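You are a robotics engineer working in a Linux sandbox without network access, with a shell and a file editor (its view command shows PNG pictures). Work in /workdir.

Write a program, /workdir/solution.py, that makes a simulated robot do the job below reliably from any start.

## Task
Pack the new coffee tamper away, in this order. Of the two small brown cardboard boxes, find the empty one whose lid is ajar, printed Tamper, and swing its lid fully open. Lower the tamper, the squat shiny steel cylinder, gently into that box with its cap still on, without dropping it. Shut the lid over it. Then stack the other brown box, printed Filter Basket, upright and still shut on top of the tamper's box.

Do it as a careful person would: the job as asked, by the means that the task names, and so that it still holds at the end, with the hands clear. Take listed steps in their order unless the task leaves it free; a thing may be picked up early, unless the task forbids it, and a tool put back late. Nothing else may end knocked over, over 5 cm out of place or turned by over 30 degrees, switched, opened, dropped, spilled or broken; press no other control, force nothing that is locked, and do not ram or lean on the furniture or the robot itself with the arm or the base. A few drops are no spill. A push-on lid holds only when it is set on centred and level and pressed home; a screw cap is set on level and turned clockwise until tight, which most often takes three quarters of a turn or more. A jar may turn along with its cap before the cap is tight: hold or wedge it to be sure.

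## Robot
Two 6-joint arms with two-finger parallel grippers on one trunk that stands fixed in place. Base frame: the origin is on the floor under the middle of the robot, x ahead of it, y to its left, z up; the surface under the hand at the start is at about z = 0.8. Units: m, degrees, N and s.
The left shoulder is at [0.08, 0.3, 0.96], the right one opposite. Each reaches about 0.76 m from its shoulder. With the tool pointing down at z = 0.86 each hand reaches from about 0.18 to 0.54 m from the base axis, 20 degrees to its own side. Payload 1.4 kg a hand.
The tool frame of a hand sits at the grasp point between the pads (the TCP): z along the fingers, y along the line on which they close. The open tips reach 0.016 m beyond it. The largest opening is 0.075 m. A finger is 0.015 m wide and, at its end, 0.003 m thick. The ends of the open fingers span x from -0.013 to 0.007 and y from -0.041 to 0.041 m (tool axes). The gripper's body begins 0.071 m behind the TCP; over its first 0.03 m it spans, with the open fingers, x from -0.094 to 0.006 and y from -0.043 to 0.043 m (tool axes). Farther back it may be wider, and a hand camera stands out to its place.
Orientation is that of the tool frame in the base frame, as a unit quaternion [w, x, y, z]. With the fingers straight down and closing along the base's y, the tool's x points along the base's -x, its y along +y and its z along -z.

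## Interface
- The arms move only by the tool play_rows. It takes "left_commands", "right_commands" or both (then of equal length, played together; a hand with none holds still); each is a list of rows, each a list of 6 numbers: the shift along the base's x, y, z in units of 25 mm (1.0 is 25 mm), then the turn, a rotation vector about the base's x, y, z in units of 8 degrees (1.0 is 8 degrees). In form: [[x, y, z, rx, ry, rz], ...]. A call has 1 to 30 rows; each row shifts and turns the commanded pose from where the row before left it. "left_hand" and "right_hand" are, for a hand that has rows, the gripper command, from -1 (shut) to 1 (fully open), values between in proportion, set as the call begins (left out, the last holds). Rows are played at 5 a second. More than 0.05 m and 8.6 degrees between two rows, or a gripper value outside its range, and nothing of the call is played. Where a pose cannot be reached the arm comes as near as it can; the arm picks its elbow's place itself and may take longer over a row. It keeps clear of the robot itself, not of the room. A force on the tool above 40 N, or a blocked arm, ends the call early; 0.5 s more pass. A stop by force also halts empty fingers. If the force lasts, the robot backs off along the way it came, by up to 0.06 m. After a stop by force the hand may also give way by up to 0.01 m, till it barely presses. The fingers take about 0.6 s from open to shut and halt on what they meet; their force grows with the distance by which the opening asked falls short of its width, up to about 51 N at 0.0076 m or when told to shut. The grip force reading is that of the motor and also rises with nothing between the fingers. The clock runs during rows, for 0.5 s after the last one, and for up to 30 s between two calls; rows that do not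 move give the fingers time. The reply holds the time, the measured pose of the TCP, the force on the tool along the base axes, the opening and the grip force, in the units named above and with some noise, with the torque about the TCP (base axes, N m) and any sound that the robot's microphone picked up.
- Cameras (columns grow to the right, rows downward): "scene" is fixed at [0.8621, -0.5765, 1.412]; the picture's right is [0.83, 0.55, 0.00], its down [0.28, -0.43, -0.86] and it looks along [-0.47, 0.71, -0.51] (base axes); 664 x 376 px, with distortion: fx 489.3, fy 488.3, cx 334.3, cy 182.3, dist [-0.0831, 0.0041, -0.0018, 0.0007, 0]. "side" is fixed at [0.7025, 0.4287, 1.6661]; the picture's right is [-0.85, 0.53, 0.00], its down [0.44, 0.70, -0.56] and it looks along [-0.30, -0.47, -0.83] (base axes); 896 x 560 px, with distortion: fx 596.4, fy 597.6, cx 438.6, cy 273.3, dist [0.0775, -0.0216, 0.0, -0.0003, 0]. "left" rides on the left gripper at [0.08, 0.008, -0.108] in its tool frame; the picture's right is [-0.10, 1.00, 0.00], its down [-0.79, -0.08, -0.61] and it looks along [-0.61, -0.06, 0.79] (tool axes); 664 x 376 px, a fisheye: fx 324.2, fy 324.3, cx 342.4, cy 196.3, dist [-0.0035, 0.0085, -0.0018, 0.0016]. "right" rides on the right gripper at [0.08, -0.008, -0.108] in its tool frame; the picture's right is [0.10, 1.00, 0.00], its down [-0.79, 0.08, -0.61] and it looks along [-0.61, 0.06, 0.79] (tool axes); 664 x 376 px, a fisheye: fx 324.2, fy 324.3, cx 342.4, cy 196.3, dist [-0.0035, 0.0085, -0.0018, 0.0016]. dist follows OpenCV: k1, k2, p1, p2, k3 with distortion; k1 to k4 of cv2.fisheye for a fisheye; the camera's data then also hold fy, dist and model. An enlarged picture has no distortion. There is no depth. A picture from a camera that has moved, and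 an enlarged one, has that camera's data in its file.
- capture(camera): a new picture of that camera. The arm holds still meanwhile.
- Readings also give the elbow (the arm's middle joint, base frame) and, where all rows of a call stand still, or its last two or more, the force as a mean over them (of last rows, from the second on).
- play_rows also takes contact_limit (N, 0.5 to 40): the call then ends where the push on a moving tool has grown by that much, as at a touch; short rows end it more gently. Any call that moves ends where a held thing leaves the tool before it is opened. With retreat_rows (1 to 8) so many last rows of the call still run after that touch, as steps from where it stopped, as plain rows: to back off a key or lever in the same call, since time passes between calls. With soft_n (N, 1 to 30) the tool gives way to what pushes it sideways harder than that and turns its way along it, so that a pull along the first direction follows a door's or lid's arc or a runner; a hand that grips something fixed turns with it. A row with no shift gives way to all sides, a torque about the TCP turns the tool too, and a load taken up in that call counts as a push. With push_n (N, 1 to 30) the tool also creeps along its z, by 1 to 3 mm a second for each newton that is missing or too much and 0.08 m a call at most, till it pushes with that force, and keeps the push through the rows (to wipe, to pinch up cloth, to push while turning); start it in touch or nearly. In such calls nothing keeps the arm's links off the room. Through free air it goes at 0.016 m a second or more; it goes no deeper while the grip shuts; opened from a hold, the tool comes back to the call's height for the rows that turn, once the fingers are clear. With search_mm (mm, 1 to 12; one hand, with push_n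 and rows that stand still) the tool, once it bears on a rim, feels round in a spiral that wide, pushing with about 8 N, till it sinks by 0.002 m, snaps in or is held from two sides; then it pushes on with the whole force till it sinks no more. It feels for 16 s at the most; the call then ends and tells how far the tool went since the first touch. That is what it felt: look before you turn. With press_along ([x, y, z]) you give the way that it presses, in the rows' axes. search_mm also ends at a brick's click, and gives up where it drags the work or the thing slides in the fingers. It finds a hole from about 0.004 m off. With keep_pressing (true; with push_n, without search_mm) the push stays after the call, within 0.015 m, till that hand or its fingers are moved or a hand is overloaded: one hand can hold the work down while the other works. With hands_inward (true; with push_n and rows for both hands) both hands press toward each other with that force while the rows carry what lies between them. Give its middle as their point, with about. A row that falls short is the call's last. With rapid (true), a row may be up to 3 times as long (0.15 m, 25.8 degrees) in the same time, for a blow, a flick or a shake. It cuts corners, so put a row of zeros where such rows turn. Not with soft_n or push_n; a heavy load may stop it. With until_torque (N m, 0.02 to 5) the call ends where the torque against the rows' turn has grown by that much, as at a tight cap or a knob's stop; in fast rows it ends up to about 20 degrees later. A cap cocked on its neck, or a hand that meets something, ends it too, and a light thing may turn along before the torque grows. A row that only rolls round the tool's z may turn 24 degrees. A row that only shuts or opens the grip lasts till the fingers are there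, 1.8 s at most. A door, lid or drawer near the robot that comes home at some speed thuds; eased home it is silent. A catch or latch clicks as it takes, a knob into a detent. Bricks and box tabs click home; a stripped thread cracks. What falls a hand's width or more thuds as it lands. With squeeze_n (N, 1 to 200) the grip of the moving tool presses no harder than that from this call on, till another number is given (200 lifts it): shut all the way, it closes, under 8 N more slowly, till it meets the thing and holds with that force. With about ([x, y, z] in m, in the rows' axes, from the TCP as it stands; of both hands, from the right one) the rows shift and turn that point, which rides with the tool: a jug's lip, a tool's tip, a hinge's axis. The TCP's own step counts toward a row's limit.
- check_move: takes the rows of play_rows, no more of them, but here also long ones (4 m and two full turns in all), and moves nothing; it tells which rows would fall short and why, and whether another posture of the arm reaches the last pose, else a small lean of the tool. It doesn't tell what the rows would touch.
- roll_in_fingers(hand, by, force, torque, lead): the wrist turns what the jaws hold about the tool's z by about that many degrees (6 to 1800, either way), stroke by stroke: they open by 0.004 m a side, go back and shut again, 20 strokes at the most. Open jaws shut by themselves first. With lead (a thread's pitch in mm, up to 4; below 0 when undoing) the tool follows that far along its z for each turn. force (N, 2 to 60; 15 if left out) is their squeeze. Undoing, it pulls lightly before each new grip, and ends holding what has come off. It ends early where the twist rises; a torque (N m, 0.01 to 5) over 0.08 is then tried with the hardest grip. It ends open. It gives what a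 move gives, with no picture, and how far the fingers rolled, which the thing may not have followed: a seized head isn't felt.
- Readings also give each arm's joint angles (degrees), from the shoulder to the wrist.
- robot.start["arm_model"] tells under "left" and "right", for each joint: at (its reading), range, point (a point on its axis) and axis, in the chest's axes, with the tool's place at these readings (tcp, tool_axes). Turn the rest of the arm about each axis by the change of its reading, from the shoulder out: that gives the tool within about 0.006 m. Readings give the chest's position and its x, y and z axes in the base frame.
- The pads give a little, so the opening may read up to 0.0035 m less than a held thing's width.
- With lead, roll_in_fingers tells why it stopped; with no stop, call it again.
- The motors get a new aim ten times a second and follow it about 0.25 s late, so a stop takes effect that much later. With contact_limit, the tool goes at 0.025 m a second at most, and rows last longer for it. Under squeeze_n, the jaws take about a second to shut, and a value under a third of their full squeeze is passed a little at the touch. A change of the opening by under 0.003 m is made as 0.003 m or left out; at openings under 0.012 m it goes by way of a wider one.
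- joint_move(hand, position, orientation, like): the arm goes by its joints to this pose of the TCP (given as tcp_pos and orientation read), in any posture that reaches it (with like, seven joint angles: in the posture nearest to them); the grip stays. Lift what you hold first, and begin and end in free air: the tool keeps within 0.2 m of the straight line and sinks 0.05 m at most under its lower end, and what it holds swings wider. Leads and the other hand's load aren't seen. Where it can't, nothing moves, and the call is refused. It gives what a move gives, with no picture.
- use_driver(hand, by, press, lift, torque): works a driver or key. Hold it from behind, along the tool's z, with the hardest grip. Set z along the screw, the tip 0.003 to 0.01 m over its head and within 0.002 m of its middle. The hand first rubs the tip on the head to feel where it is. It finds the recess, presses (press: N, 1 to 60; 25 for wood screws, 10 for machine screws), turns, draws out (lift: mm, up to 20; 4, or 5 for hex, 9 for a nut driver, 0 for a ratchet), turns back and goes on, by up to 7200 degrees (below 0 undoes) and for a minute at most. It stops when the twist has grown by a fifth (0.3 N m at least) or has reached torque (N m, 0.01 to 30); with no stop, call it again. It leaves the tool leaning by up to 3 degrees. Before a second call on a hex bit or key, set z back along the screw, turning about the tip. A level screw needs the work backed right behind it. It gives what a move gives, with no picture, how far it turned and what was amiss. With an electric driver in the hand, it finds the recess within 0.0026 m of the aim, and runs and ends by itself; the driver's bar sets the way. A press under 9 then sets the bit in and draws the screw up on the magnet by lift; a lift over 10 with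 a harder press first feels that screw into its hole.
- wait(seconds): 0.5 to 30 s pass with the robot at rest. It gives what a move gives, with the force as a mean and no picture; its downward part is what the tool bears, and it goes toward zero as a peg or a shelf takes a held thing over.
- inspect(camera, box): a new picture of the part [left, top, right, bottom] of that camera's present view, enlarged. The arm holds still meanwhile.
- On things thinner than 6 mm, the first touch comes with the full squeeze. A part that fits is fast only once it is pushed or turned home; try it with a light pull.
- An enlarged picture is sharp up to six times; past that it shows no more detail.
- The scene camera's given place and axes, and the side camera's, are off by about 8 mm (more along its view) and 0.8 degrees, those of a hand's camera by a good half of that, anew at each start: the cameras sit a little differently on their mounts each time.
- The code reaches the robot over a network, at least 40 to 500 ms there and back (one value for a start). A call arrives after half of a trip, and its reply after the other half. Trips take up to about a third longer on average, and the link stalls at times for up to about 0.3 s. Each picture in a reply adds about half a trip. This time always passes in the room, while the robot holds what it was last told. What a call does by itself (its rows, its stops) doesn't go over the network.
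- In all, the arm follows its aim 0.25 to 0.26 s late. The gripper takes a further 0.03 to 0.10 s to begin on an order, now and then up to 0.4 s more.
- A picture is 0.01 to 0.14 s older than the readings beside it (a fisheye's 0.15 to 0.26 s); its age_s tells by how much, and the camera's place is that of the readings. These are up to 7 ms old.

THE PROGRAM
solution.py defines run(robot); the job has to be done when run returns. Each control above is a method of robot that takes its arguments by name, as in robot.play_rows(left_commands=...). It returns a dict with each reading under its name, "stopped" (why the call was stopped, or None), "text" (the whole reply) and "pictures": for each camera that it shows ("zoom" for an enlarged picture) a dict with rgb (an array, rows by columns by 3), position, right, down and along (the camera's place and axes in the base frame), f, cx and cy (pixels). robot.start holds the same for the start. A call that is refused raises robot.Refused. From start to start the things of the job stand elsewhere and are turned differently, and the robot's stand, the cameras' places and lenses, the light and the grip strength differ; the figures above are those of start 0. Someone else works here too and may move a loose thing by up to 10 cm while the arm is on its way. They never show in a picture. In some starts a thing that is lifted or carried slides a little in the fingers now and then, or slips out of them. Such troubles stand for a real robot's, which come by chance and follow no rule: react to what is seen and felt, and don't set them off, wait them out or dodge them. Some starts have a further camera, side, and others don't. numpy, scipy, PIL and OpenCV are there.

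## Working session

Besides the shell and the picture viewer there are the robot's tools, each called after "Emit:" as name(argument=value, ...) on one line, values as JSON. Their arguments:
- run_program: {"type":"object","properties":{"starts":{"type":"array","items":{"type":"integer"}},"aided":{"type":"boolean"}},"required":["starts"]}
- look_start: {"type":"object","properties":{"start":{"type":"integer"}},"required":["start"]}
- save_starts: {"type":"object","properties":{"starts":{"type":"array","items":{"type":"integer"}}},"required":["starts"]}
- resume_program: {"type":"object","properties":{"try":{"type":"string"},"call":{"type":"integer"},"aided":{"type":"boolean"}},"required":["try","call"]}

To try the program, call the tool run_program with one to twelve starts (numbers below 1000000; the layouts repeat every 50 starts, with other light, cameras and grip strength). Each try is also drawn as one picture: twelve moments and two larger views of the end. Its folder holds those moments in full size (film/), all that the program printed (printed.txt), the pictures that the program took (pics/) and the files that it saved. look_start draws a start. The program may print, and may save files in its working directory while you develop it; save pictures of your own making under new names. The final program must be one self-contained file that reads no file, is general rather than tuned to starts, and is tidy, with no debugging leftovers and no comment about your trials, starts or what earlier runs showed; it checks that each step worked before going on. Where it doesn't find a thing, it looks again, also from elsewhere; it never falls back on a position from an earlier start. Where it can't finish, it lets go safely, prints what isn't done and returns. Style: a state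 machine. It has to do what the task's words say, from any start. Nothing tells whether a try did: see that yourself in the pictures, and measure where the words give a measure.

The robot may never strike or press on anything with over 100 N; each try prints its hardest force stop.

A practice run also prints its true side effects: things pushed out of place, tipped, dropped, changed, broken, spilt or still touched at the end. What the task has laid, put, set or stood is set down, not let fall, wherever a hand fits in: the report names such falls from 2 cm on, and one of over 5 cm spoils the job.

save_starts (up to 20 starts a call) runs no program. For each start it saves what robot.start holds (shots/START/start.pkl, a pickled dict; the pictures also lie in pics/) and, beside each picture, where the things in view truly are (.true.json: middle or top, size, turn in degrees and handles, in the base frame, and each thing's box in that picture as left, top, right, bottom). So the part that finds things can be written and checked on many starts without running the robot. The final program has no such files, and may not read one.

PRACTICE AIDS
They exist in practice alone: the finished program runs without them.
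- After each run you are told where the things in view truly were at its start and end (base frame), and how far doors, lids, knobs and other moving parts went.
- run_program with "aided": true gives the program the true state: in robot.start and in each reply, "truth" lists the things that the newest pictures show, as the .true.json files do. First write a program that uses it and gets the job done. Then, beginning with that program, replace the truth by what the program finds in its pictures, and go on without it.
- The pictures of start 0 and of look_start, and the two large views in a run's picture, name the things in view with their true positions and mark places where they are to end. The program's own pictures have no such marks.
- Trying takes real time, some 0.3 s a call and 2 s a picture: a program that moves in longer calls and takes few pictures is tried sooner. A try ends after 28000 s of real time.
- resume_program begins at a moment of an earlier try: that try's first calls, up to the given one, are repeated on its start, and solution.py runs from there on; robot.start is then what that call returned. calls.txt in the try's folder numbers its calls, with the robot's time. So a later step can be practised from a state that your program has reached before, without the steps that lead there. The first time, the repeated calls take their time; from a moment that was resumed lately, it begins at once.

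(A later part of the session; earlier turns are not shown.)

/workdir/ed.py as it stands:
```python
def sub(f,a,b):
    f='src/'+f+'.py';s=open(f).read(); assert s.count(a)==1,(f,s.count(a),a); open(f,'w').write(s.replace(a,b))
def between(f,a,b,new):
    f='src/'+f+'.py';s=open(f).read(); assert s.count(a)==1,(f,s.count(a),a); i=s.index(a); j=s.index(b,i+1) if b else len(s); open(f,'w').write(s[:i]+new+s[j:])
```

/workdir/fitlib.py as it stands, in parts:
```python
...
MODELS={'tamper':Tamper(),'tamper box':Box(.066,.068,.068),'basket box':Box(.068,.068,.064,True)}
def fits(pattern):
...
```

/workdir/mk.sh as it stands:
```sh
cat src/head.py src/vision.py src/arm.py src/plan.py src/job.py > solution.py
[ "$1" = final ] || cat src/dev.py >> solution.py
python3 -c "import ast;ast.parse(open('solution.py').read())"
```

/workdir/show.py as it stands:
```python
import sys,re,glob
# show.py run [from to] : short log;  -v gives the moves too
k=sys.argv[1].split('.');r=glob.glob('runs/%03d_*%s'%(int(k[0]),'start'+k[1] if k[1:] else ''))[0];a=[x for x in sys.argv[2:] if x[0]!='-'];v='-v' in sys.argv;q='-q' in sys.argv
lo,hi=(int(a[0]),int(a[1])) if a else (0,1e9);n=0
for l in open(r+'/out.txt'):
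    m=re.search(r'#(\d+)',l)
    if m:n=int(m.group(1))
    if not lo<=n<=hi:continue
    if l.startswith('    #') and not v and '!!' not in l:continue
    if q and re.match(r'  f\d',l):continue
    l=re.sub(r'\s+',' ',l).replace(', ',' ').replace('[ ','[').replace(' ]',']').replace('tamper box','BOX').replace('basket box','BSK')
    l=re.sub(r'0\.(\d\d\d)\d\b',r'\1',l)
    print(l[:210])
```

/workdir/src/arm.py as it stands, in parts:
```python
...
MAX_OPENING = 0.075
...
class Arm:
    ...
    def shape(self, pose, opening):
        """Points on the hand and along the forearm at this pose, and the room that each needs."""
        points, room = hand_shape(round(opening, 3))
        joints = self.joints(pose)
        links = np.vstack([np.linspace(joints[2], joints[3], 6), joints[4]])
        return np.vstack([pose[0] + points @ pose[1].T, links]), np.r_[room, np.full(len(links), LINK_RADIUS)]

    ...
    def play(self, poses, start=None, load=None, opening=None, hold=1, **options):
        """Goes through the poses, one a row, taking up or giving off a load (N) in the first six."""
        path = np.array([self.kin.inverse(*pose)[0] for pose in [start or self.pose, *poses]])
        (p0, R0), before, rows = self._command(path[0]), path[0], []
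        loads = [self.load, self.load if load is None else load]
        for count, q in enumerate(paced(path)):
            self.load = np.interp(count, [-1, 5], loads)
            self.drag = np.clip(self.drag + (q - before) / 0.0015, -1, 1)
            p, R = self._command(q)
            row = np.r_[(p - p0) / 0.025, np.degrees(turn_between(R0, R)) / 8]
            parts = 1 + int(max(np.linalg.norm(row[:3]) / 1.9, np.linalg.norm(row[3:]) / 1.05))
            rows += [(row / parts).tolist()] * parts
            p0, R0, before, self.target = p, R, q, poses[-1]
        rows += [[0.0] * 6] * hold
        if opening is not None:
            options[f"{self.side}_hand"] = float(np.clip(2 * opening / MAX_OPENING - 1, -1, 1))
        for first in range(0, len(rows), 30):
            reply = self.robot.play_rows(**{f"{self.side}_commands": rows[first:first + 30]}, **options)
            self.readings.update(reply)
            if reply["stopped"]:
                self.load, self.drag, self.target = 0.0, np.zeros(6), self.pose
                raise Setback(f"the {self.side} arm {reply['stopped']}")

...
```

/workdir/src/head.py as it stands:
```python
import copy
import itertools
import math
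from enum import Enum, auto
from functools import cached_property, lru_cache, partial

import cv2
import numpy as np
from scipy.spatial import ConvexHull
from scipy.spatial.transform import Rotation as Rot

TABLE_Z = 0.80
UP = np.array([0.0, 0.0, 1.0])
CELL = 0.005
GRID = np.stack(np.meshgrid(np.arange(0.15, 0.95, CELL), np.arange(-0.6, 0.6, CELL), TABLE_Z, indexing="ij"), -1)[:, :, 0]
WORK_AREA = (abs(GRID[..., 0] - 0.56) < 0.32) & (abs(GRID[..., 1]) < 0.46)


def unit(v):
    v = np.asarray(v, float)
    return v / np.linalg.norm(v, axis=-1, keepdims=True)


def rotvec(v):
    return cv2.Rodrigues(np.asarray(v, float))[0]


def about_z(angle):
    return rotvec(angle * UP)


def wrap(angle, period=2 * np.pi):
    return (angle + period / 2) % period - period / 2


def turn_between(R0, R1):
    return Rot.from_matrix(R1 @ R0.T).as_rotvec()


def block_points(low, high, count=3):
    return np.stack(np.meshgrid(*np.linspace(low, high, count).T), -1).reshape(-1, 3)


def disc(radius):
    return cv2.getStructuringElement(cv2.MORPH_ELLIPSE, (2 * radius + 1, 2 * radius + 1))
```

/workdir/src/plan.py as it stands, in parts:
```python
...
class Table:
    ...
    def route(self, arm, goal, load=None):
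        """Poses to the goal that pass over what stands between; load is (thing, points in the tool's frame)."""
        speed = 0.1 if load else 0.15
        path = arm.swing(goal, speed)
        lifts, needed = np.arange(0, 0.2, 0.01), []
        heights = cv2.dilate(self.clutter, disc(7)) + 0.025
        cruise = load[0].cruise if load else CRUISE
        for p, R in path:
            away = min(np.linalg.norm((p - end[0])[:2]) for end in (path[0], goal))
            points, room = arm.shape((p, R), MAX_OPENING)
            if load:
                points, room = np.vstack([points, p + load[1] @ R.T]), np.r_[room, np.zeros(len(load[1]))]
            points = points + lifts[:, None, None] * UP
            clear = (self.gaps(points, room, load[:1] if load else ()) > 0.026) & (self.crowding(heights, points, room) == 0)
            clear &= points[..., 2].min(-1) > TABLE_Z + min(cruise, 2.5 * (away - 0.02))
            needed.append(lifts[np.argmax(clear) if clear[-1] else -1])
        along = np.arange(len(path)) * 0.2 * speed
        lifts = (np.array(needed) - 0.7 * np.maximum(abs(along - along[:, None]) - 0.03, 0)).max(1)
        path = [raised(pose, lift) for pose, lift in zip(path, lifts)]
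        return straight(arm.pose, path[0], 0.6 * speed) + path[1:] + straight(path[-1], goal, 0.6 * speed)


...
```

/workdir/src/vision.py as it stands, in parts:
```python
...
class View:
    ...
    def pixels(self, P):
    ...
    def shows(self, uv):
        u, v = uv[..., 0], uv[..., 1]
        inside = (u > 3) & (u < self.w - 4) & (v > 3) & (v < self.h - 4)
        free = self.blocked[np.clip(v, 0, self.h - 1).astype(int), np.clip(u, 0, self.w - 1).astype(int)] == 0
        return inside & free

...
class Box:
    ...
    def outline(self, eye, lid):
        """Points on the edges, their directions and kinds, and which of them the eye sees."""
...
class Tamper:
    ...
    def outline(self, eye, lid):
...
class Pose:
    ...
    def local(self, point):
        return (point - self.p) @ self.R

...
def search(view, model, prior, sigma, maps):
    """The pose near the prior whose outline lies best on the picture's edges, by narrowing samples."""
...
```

```bash
cd /workdir; cat > p5.py <<'E'
from ed import *
between('arm','''        rows += [[0.0] * 6] * hold
''','''            self.readings.update(reply)''','''        if opening is not None:
            options[f"{self.side}_hand"] = float(np.clip(2 * opening / MAX_OPENING - 1, -1, 1))
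        size = 30 - max(hold, 1)
        for first in range(0, len(rows) or 1, size):
            commands = rows[first:first + size] + [[0.0] * 6] * hold
            reply = self.robot.play_rows(**{f"{self.side}_commands": commands}, **options)
''')
sub('plan','''        heights = cv2.dilate(self.clutter, disc(7)) + 0.025
''','''        widened = cv2.dilate(self.clutter, disc(7))
''')
sub('plan','''            points, room = arm.shape((p, R), MAX_OPENING)
            if load:''','''            heights = (widened if away > 0.04 else self.clutter) + 0.025
            points, room = arm.shape((p, R), MAX_OPENING)
            if load:''')
E
python3 p5.py; sh mk.sh; python3 show.py 21.123 79 131 -v | cut -c1-150 | grep -v 'fit tamper'
```

```text
== LOWER_IN #79 
 #80 t148 r n23 [353 -083 960] lag [-1.4 0.4 1.1] F [1.1 3.0 -3.1] op 048 50.9 | B[429 -109 834]/0 L150.0 [357 -80 930]/177 
 f27 #81 fit BOX [427.6 -102. 790.3] yaw -157.5 tilt [-0.6 -2.9] lid 149.9 m0.72 s0.72 l0.67 v0.81 ERR [-3.1 -1.5 -9.3] y-4.5 l-0.1 
 #82 t151 r n10 [422 -115 949] lag [2.1 1.5 -1.2] F [-5.5 -2.0 -6.6] op 048 50.8 | B[429 -109 834]/0 L150.0 [425 -112 920]/177 
 #83 t152 r n3 [427 -112 944] lag [-2.7 -1.3 -3.7] F [-0.2 0.2 -2.7] op 048 50.5 | B[429 -109 834]/0 L150.0 [432 -108 915]/176 
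 #84 t153 r n3 [424 -113 939] lag [1. -0.1 2.] F [0.1 -0.2 -3.2] op 048 50.8 | B[429 -109 834]/0 L150.0 [428 -109 910]/177 
 #85 t154 r n3 [423 -113 940] lag [0.7 -0.2 0.8] F [3.3 1.5 -4.7] op 048 50.3 | B[429 -109 834]/0 L150.0 [427 -109 910]/177 
 #86 t155 r n3 [423 -114 0.94] lag [0.3 0.3 1.] F [3.8 2.0 -4.2] op 048 50.5 | B[429 -109 834]/0 L150.0 [427 -110 910]/177 
 #87 t157 r n3 [424 -114 940] lag [0.3 0.3 0.8] F [3.3 3.1 -4.3] op 048 50.6 | B[429 -109 834]/0 L150.0 [428 -110 910]/177 
 f29 #88 fit BOX [424.2 -103. 798.4] yaw -156.7 tilt [1.9 -2.1] lid 147.6 m0.78 s0.78 l0.81 v0.57 ERR [-0.2 0.8 -1.8] y-3.7 l-2.4 
 #89 t158 r n4 [426 -112 942] lag [1.1 0.5 -0.] F [-4.5 -1.2 -7.1] op 048 50.9 | B[429 -109 834]/0 L150.0 [429 -108 912]/179 
 #90 t160 r n3 [427 -112 943] lag [-0.8 -0.2 -1.3] F [-5.3 -1.3 -7.2] op 048 50.3 | B[429 -109 834]/0 L150.0 [430 -108 914]/179 
 f31 #91 fit BOX [423.4 -103.3 798.7] yaw -156.7 tilt [2.1 -1.9] lid 147.7 m0.77 s0.77 l0.85 v0.57 ERR [-0.2 0.9 -1.6] y-3.7 l-2.3 
 #92 t162 r n6 [429 -112 937] lag [-1.4 -0.2 -1.4] F [-2.4 -0.3 -4.1] op 048 50.9 | B[429 -109 834]/1 L150.0 [432 -107 907]/179 
 #93 t164 r n6 [434 -0.109 935] lag [-6.3 -3.3 -5.8] F [2.5 1.9 0.3] op 048 51.1 | B[433 -107 837]/7 L150.0 [437 -104 906]/178 
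 #94 t166 r n7 [434 -0.109 937] lag [-0.4 0. -1.5] F [-9.9 -4.5 -6.8] op 048 51.1 | B[432 -108 837]/6 L150.0 [437 -104 907]/179 
 #95 t168 r n7 [425 -112 947] lag [2. 0.5 6.] F [4.6 1.9 -5.9] op 048 51.1 | B[429 -109 834]/0 L150.0 [428 -109 917]/179 
 #96 t169 r n3 [426 -112 950] lag [-0. 0.3 -1.5] F [-0.4 0.0 -7.1] op 048 51.2 | B[429 -109 834]/0 L150.0 [429 -108 920]/179 
 #97 t170 r n3 [427 -112 950] lag [-0.2 -0.2 -1.1] F [-1.8 -0.1 -4.8] op 048 51.3 | B[429 -109 834]/0 L150.0 [429 -108 920]/179 
 #98 t171 r n3 [426 -112 949] lag [0.6 -0.1 -0.2] F [-5.3 -2.4 -6.7] op 048 50.9 | B[429 -109 834]/0 L150.0 [428 -109 919]/179 
 #99 t172 r n3 [427 -113 949] lag [-0.4 0.4 -0.3] F [-4.4 -1.5 -6.1] op 048 51.1 | B[429 -109 834]/0 L150.0 [429 -109 919]/179 
 #100 t174 r n3 [427 -112 949] lag [0.1 -0.2 -0.] F [-4.8 -1.5 -6.9] op 048 51.2 | B[429 -109 834]/0 L150.0 [429 -109 919]/179 
 #101 t175 r n3 [427 -112 949] lag [0.2 -0.1 -0.] F [-5.1 -1.2 -6.4] op 048 51.0 | B[429 -109 834]/0 L150.0 [429 -109 919]/179 
 f33 #102 fit BOX [422.6 -102.8 798.5] yaw -157.0 tilt [2. -1.7] lid 147.0 m0.77 s0.77 l0.87 v0.57 ERR [-1.1 1.6 -1.8] y-4.0 l-3.0 
 #103 t177 r n3 [429 -110 942] lag [-1.9 -0.7 0.2] F [4.4 0.8 -4.5] op 048 51.1 | B[429 -109 834]/0 L150.0 [432 -108 912]/180 
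 #104 t178 r n3 [425 -111 940] lag [1.8 0.3 1.7] F [3.9 1.6 -3.7] op 048 50.6 | B[429 -109 834]/0 L150.0 [428 -109 910]/179 
 #105 t179 r n3 [425 -111 941] lag [0.3 0. 1.3] F [2.2 1.8 -5.5] op 048 50.6 | B[429 -109 834]/0 L150.0 [428 -109 910]/179 
 #106 t180 r n3 [428 -110 942] lag [-1.8 -0.7 -0.3] F [4.2 0.4 -4.6] op 048 51.0 | B[429 -109 834]/0 L150.0 [431 -108 912]/180 
 #107 t181 r n3 [426 -0.111 943] lag [0.4 -0. -1.2] F [6.5 2.4 -3.5] op 048 51.0 | B[429 -109 834]/0 L150.0 [430 -108 913]/180 
 f35 #108 fit BOX [422.7 -101.8 798.7] yaw -156.4 tilt [2. -1.9] lid 147.0 m0.77 s0.77 l0.85 v0.56 ERR [-1.3 2.3 -1.6] y-3.4 l-3.0 
 #109 t184 r n6 [429 -110 937] lag [-2.5 -0. -1.7] F [-3.1 -0.6 -6.5] op 048 50.4 | B[430 -109 835]/2 L150.0 [432 -106 907]/179 
 #110 t186 r n6 [435 -106 934] lag [-8.2 -4.5 -5.2] F [-0.5 -0.2 -1.3] op 048 50.9 | B[435 -106 839]/10 L150.0 [440 -102 905]/177 
 #111 t188 r n7 [433 -106 937] lag [1.8 0.4 -2.5] F [-5.2 -2.8 -5.5] op 048 51.0 | B[432 -108 837]/6 L150.0 [437 -103 907]/179 
 #112 t190 r n7 [0.425 -0.112 0.947] lag [2. 1.4 6.7] F [0.3 1.8 -7.7] op 048 51.1 | B[429 -109 834]/0 L150.0 [426 -107 916]/179 
 #113 t191 r n3 [426 -110 951] lag [-0.4 -0.4 -3.2] F [2.3 1.2 -6.1] op 048 50.6 | B[429 -109 834]/0 L150.0 [428 -106 921]/179 
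 #114 t192 r n3 [426 -110 951] lag [0. -0.1 -2.2] F [-3.1 -0.9 -5.0] op 048 51.3 | B[429 -109 834]/0 L150.0 [428 -106 921]/179 
 f37 #115 fit BOX [422.8 -102.4 798.2] yaw -157.1 tilt [2. -1.9] lid 146.1 m0.78 s0.78 l0.89 v0.55 ERR [-0.9 1.4 -2.1] y-4.1 l-3.9 
 #116 t194 r n3 [428 -111 940] lag [-0.9 -0.6 1.5] F [-2.5 -1.5 -3.7] op 048 50.8 | B[429 -109 834]/0 L150.0 [431 -106 911]/179 
 #117 t195 r n3 [429 -111 940] lag [-0.4 0.5 1.2] F [0.1 0.5 -5.7] op 048 50.8 | B[429 -109 834]/0 L150.0 [431 -107 910]/179 
 #118 t196 r n3 [428 -111 940] lag [0.3 0.1 1.1] F [1.2 0.5 -5.8] op 048 51.2 | B[429 -109 834]/0 L150.0 [431 -107 910]/179 
 #119 t197 r n3 [429 -111 941] lag [-0.9 -0.1 0.6] F [4.7 1.7 -4.4] op 048 50.9 | B[429 -109 834]/0 L150.0 [432 -107 911]/179 
 #120 t198 r n3 [427 -112 941] lag [0.8 0.5 0.9] F [3.4 1.7 -4.5] op 048 51.0 | B[429 -109 834]/0 L150.0 [429 -108 910]/179 
 #121 t200 r n3 [427 -112 942] lag [0.3 0. -0.] F [4.9 1.9 -5.3] op 048 51.1 | B[429 -109 834]/0 L150.0 [429 -108 911]/179 
 #122 t201 r n3 [427 -112 942] lag [0.2 -0.3 -0.7] F [5.2 3.0 -4.2] op 048 50.4 | B[429 -109 834]/0 L150.0 [429 -108 912]/179 
 f39 #123 fit BOX [423.1 -102.3 798.7] yaw -156.8 tilt [2.1 -1.8] lid 146.0 m0.75 s0.75 l0.88 v0.57 ERR [-0.8 2. -1.6] y-3.8 l-4.0 
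 #124 t202 r n3 [426 -111 942] lag [0.2 0.2 0.] F [2.4 1.0 -5.3] op 048 50.5 | B[429 -109 834]/0 L150.0 [429 -108 912]/179 
 #125 t204 r n3 [0.428 -110 943] lag [-0.2 -0.8 -0.4] F [4.5 1.5 -4.5] op 048 50.6 | B[429 -109 834]/0 L150.0 [430 -106 912]/179 
 f41 #126 fit BOX [422.8 -101.9 798.8] yaw -156.3 tilt [2.1 -2.] lid 146.9 m0.78 s0.78 l0.85 v0.55 ERR [-0.9 2. -1.5] y-3.3 l-3.1 
 #127 t206 r n6 [0.429 -110 938] lag [-1.4 -0.8 -2.2] F [5.6 3.3 -3.6] op 048 50.9 | B[429 -109 834]/1 L150.0 [432 -107 908]/179 
 #128 t208 r n6 [435 -0.109 935] lag [-8.1 -2.2 -5.4] F [4.3 1.9 -0.5] op 048 51.3 | B[434 -106 838]/9 L150.0 [439 -104 906]/177 
 #129 t210 r n7 [0.435 -110 937] lag [0.7 1.3 -2.1] F [-6.3 -1.9 -6.8] op 048 50.5 | B[432 -107 837]/6 L150.0 [437 -105 907]/179 
 #130 t212 r n7 [426 -111 952] lag [1.5 -0. 1.6] F [-0.7 0.4 -6.2] op 048 50.5 | B[429 -109 834]/0 L150.0 [429 -108 922]/179 
LOWER_IN: the tamper keeps meeting the rim 
== RECOVER #130 
 #131 t215 r n11 [425 -109 989] lag [0.6 -1.3 -0.2] F [-5.2 -2.8 -8.5] op 048 51.1 | B[429 -109 834]/0 L150.0 [428 -107 959]/179 
```

```bash
cd /workdir; cat > t_desc.py <<'E'
import sys,re,glob,numpy as np
for run in sys.argv[1:]:
  for r in sorted(glob.glob('runs/%03d_*'%int(run)),key=lambda r:int(r.split('start')[1])):
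    st='';o=[];last=None;yaw=0
    for l in open(r+'/out.txt'):
        if l.startswith('=='):
            if o:print(r[5:].replace('_start','.'),' '.join(o[:int(9)]))
            st=l.split()[1];o=[]
        if st!='LOWER_IN':continue
        if 'fit tamper box' in l:
            yaw=np.radians(float(re.search(r'yaw (\S+)',l).group(1)))
            if not any('!' in x for x in o) and len(o)<4:o=[]
        m=re.search(r'n(\d+) \[.*?\] lag \[(.*?)\] .*op (\S+).*B\[(.*?)\]/(\d+) L\S+ \[(.*?)\]/(\d+)',l)
        if m and float(m.group(3))<0.0495:
            lag=np.array(m.group(2).split(),float);B=np.array(m.group(4).split(','),float);T=np.array(m.group(6).split(','),float)
            R=np.array([[np.cos(yaw),np.sin(yaw)],[-np.sin(yaw),np.cos(yaw)]])
            e=R@-lag[:2];d=R@(T-B)[:2]
            if 860<T[2]<922 and int(m.group(1))>3:o.append('%d:%+.1f,%+.1f(%+.0f,%+.0f)%s'%(T[2]-907,e[0],e[1],d[0],d[1],'!' if int(m.group(5))>1 else ''))
E
python3 t_desc.py 21 | cut -c1-200
```

```text
021.8 1:+1.2,+1.6(+6,+3)! 1:+0.0,+1.3(+6,+3) 1:+1.2,+0.3(+7,+3) 2:-5.5,-0.6(-0,+3) 1:+0.2,+0.9(+6,+4) 1:+1.0,-0.3(+7,+3) 1:-0.1,-0.6(+6,+4) 3:-4.4,-0.0(+0,+1) -1:+0.8,-0.1(+2,-1)
021.11 -7:+0.9,+0.3(+1,-0) -13:-1.3,-0.5(-1,+0) -15:+0.4,+0.1(+1,-0) -41:+0.2,-0.0(+0,+0)
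021.45 4:-1.0,-0.6(-2,+1) -4:+0.9,+0.7(-2,+3) -12:-0.9,-1.3(-3,-1) -19:+0.8,+0.9(-2,+3) -38:-0.6,-0.1(-2,+2)
021.102 7:+0.5,-0.8(+1,-2) -13:-0.1,+0.3(+1,-1) -20:+1.3,-1.8(+3,-2) -39:-1.5,+1.8(-1,+1)
021.119 -2:+0.4,-0.2(+2,-2) -12:-0.5,+0.0(+1,-2) -20:+0.1,+0.3(+2,-2) -37:-0.1,-0.2(+1,-2)
021.123 0:-1.4,+0.4(-4,-1) -1:-7.1,-0.5(-5,-1)! 0:-0.4,+0.2(-6,-2)! 10:+2.0,-0.3(+1,-0) 0:-2.3,+1.0(-3,-2)! -2:-9.3,-0.8(-6,-2)! 0:+1.8,-0.4(-7,-3)! 9:+2.4,+0.5(+2,-3) 1:-1.6,-0.2(-4,-1)
021.123 -1:-6.7,+0.7(-5,-2)! 0:+1.3,+0.3(-5,-2)! 10:+2.9,-0.7(+2,-2) 1:+0.1,-0.1(-2,-0) -7:-0.2,-0.0(-3,-1) -14:-0.8,+0.5(-2,+1) -23:+0.8,-0.8(-0,-1) -43:+1.0,+0.8(-0,-1)
021.140 5:+0.2,-1.3(+1,-2) -3:+0.7,+1.3(+2,-0) -13:-0.4,-0.5(+0,-1) -19:-0.4,+0.4(+1,-1) -39:+0.8,+0.4(+1,-1)
021.146 0:-0.8,-1.0(-4,-0)! -2:-6.3,-1.4(-5,-2)! -1:-2.3,+1.3(-7,-1)! 8:+3.4,-0.6(+1,-1) 1:-0.8,+0.7(-2,-0) 0:-0.9,-0.2(-3,-1) -3:-10.1,-0.6(-7,-1)! -2:-4.7,+1.3(-8,-1)! 7:+6.1,+0.2(+6,-1)
021.146 1:-1.2,+0.8(-3,+0) -1:-3.9,-0.7(-4,+0)! -4:-11.5,-0.9(-8,-0)! -2:-1.3,+1.5(-8,+1)! 8:+5.2,+0.7(+2,+2) 3:-0.4,-1.0(-2,-1) -7:+0.3,+0.1(+1,-1) -22:+0.4,+0.6(-1,+1) -38:-0.1,-0.1(-1,-1)
021.148 4:+0.0,+0.0(-0,-1) -4:-0.5,-0.1(-0,-1) -11:+0.6,-0.1(+0,-2) -21:-0.4,-0.5(-0,-1) -37:+0.2,+0.6(+1,-1)
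021.149 5:-0.2,+1.3(+1,-1) -2:-0.0,+0.6(+1,-1) -11:-0.1,+0.3(+1,-1) -21:+0.4,+0.2(+1,-2) -37:+0.2,-0.8(+1,-1)
```

```bash
cd /workdir; python3 show.py 21.8 72 118 -v | cut -c1-150 | grep -v ' n3 ' | sed -e 's/ F \[.*\] op//'
```

```text
 f26 #72 fit tamper [431.6 4.5 808.] yaw 7.2 tilt [-2.1 -1.4] lid 0.0 m0.74 s0.74 l0.50 v0.83 ERR [-3. 13.8 7.6] y0.0 l0.0 
== LOWER_IN #72 
 #73 t134 r n22 [438 -082 0.96] lag [-2.9 0.5 -0.7] 048 51.1 | B[524 -157 834]/0 L150.0 [439 -87 921]/177 
 f27 #74 fit tamper [442.5 -75.8 889.1] yaw 21.6 tilt [-0.4 -0.9] lid 0.0 m0.73 s0.73 l0.50 v0.83 ERR [3. 10.1 8.] y0.0 l0.0 
 f28 #74 fit BOX [542.9 -139.2 809.4] yaw 11.0 tilt [-2.6 -0.7] lid 156.3 m0.88 s0.88 l0.73 v0.76 ERR [11.9 16. 5.5] y2.0 l6.3 
 #75 t138 r n13 [531 -146 968] lag [0.7 -0.1 -3.9] 048 51.4 | B[524 -157 834]/0 L150.0 [532 -146 930]/179 
 f29 #83 fit tamper [539.3 -141.5 890.1] yaw 24.4 tilt [-3.2 -0.3] lid 0.0 m0.64 s0.64 l0.50 v0.83 ERR [2.3 6.1 7.8] y0.0 l0.0 
 f30 #83 fit BOX [540.2 -147. 800.6] yaw 13.2 tilt [-2.7 -0.1] lid 152.4 m0.76 s0.76 l0.62 v0.43 ERR [8.7 9.8 0.4] y3.2 l2.4 
 #84 t149 r n6 [530 -150 947] lag [-1. -2.3 -1.5] 048 50.9 | B[525 -157 834]/1 L150.0 [530 -150 908]/179 
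 f31 #91 fit tamper [534.9 -146.7 876.1] yaw 25.7 tilt [-2.5 -0.8] lid 0.0 m0.65 s0.65 l0.50 v0.84 ERR [2.8 5.3 6.8] y0.0 l0.0 
 f32 #91 fit BOX [539. -146.5 800.8] yaw 13.2 tilt [-2.7 -0.3] lid 151.5 m0.72 s0.72 l0.60 v0.55 ERR [8.1 9.8 0.4] y3.2 l1.5 
 #92 t159 r n6 [529 -150 945] lag [-0.8 -1.8 -7.2] 048 51.0 | B[525 -157 834]/2 L150.0 [530 -153 908]/179 
 #93 t162 r n8 [528 -151 0.944] lag [0.3 -1.3 -11.3] 048 50.6 | B[525 -157 834]/1 L150.0 [530 -153 908]/179 
 #94 t164 r n7 [529 -150 944] lag [-1.1 -0.6 -0.9] 048 50.6 | B[525 -157 834]/1 L150.0 [531 -153 908]/179 
 #95 t165 r n4 [523 -154 946] lag [5.2 1.8 10.3] 048 51.2 | B[524 -158 834]/0 L150.0 [523 -155 909]/177 
 f33 #100 fit tamper [534. -147.3 880.3] yaw 26.2 tilt [-1.9 -0.] lid 0.0 m0.66 s0.66 l0.50 v0.83 ERR [3.7 5.6 7.2] y0.0 l0.0 
 f34 #100 fit BOX [539.6 -146.8 801.] yaw 12.9 tilt [-3. -0.4] lid 151.8 m0.72 s0.72 l0.60 v0.53 ERR [7.7 10.1 0.6] y2.9 l1.8 
 f35 #105 fit tamper [534.9 -147.1 877.1] yaw 25.9 tilt [-3.6 -0.8] lid 0.0 m0.65 s0.65 l0.50 v0.83 ERR [1.6 5. 8.8] y0.0 l0.0 
 f36 #105 fit BOX [539.3 -146.7 801.9] yaw 13.0 tilt [-3.1 -0.4] lid 151.5 m0.72 s0.72 l0.59 v0.55 ERR [7.4 10.3 1.5] y3.0 l1.5 
 #106 t179 r n6 [528 -152 945] lag [0. -0.9 -5.9] 048 50.9 | B[524 -158 834]/1 L150.0 [529 -153 908]/179 
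 #107 t181 r n7 [529 -153 944] lag [-1.1 0.1 -11.3] 048 50.9 | B[524 -157 834]/1 L150.0 [530 -153 908]/179 
 #108 t183 r n7 [529 -153 945] lag [0. 0.6 -0.6] 048 50.8 | B[524 -158 834]/0 L150.0 [529 -153 908]/179 
 #109 t185 r n6 [524 -154 947] lag [4.3 1. 9.5] 048 51.1 | B[524 -158 834]/0 L150.0 [524 -157 910]/177 
 f37 #115 fit tamper [534.1 -145.9 883.2] yaw 25.8 tilt [-2.9 -0.9] lid 0.0 m0.64 s0.64 l0.50 v0.84 ERR [2.6 6. 8.9] y0.0 l0.0 
 f38 #115 fit BOX [537.6 -148.9 808.1] yaw 13.7 tilt [-3.1 -0.5] lid 153.0 m0.77 s0.77 l0.76 v0.52 ERR [3.8 6.8 7.8] y3.7 l3.0 
 f39 #118 fit tamper [531.4 -148.8 882.9] yaw 25.5 tilt [-2.1 -1.] lid 0.0 m0.64 s0.64 l0.50 v0.83 ERR [2.8 4.9 8.7] y0.0 l0.0 
 f40 #118 fit BOX [537.8 -149.8 808.4] yaw 13.6 tilt [-3.3 -0.3] lid 152.7 m0.78 s0.78 l0.81 v0.54 ERR [3.4 6.4 7.9] y3.6 l2.7 
```

```bash
cd /workdir; cat t_d.py | head -30; cat > t_x.py <<'E'
from fitlib import *
ims=[];m=MODELS['tamper box'];F={i:(f,v,p) for r,i,f,c,v,p in fits('runs/021_start8') if i in(30,32,38,40)}
for i in (32,40):
    f,v,p=F[i];S=2.2;im=cv2.resize((255*(v.rgb[:,:,::-1]/255.)**0.7).astype(np.uint8),None,fx=S,fy=S,interpolation=cv2.INTER_CUBIC)
    P,T,k,vis=m.outline(p.local(v.p),p.lid);uv=v.pixels(p.at(P[vis]))
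    for u in uv[v.shows(uv)]:cv2.circle(im,tuple((((u+.5)*S-.5)*4).round().astype(int)),5,(0,255,0),-1,cv2.LINE_AA,2)
    ims.append(im[:620,380:1100])
cv2.imwrite('v/m.png',np.hstack(ims))
E
python3 t_x.py
```

```text
from fitlib import *
def ov(v,m,p,S=2.2):
    im=(255*(v.rgb[:,:,::-1]/255.)**0.6).astype(np.uint8);im=cv2.resize(im,None,fx=S,fy=S,interpolation=cv2.INTER_CUBIC)
    uv,n,k,J=linearise(v,m,p)
    for u,sh in zip(uv,v.shows(uv)):cv2.circle(im,tuple((((np.clip(u,-999,999)+.5)*S-.5)*4).round().astype(int)),4,(0,255,0) if sh else (0,0,255),-1,cv2.LINE_AA,2)
    return im
if __name__=='__main__':
  for r,i,f,c,v,p in fits('runs/020_start8'):
    if i==33: tp=p
    if i==34:
        m=MODELS['tamper box'];v=v.without([tp.at(MODELS['tamper'].hull())])
        ims=[ov(v,m,p)[:420,350:1100]]
        ray=unit(p.at([0,0,.068])-v.p)
        for d in (-.012,-.008,-.004,0,.004):
            q=refine(v,m,Pose(p.p+d*ray,p.R,p.lid),slack(.003,0.0001,2,2,2),np.zeros(7));print(d,q.p.round(4),round(q.support,3),np.degrees(q.R[:2,2]).round(1),np.degrees([q.yaw,q.lid]).round(1))
            if d==-.008:ims.append(ov(v,m,q)[:420,350:1100])
        cv2.imwrite('v/a.png',np.hstack(ims));break
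```

View /workdir/v/m.png

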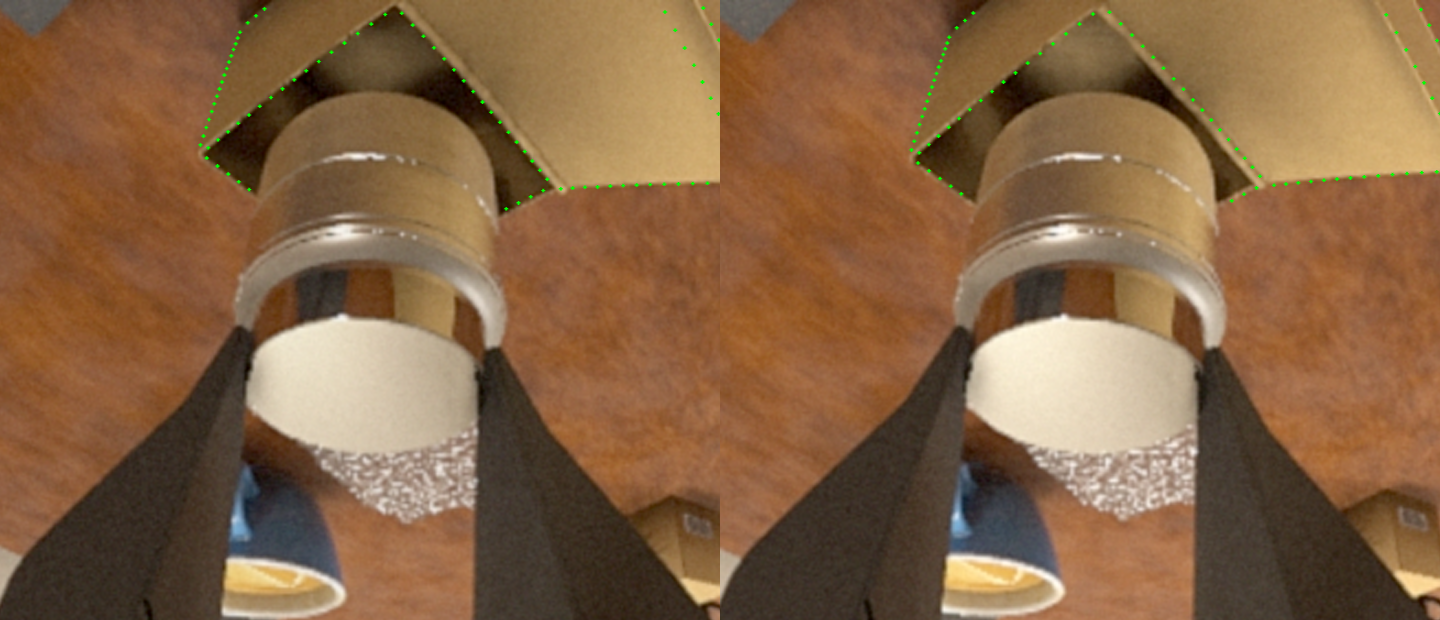

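```bash
cd /workdir; ls; wc -l src/*.py; cat mk.sh; ls runs 2>/dev/null | tail -5
```

```text
blk.py
blk2.py
col.py
col2.py
det.py
devlib.py
e1.py
e2.py
e3.py
e4.py
ed.py
fitlib.py
fric.py
mk.sh
mont.py
off.py
old
p1.py
p2.py
p3.py
p4.py
p5.py
pics
runs
sag.py
shots
show.py
solution.py
src
st.py
start0
t_b.py
t_cl.py
t_clut.py
t_d.py
t_desc.py
t_false.py
t_far.py
t_j.py
t_obj.py
t_off.py
t_open.py
t_plan.py
t_r.py
t_rel.py
t_rel2.py
t_rel3.py
t_rim.py
t_ring.py
t_s2.py
t_sl.py
t_srch.py
t_st.py
t_st2.py
t_touch.py
t_vis.py
t_x.py
tab.py
v
  330 src/arm.py
   89 src/dev.py
   46 src/head.py
  541 src/job.py
  366 src/plan.py
  526 src/vision.py
 1898 total
cat src/head.py src/vision.py src/arm.py src/plan.py src/job.py > solution.py
[ "$1" = final ] || cat src/dev.py >> solution.py
python3 -c "import ast;ast.parse(open('solution.py').read())"
021_start148
021_start149
021_start45
021_start8
022_start148
```

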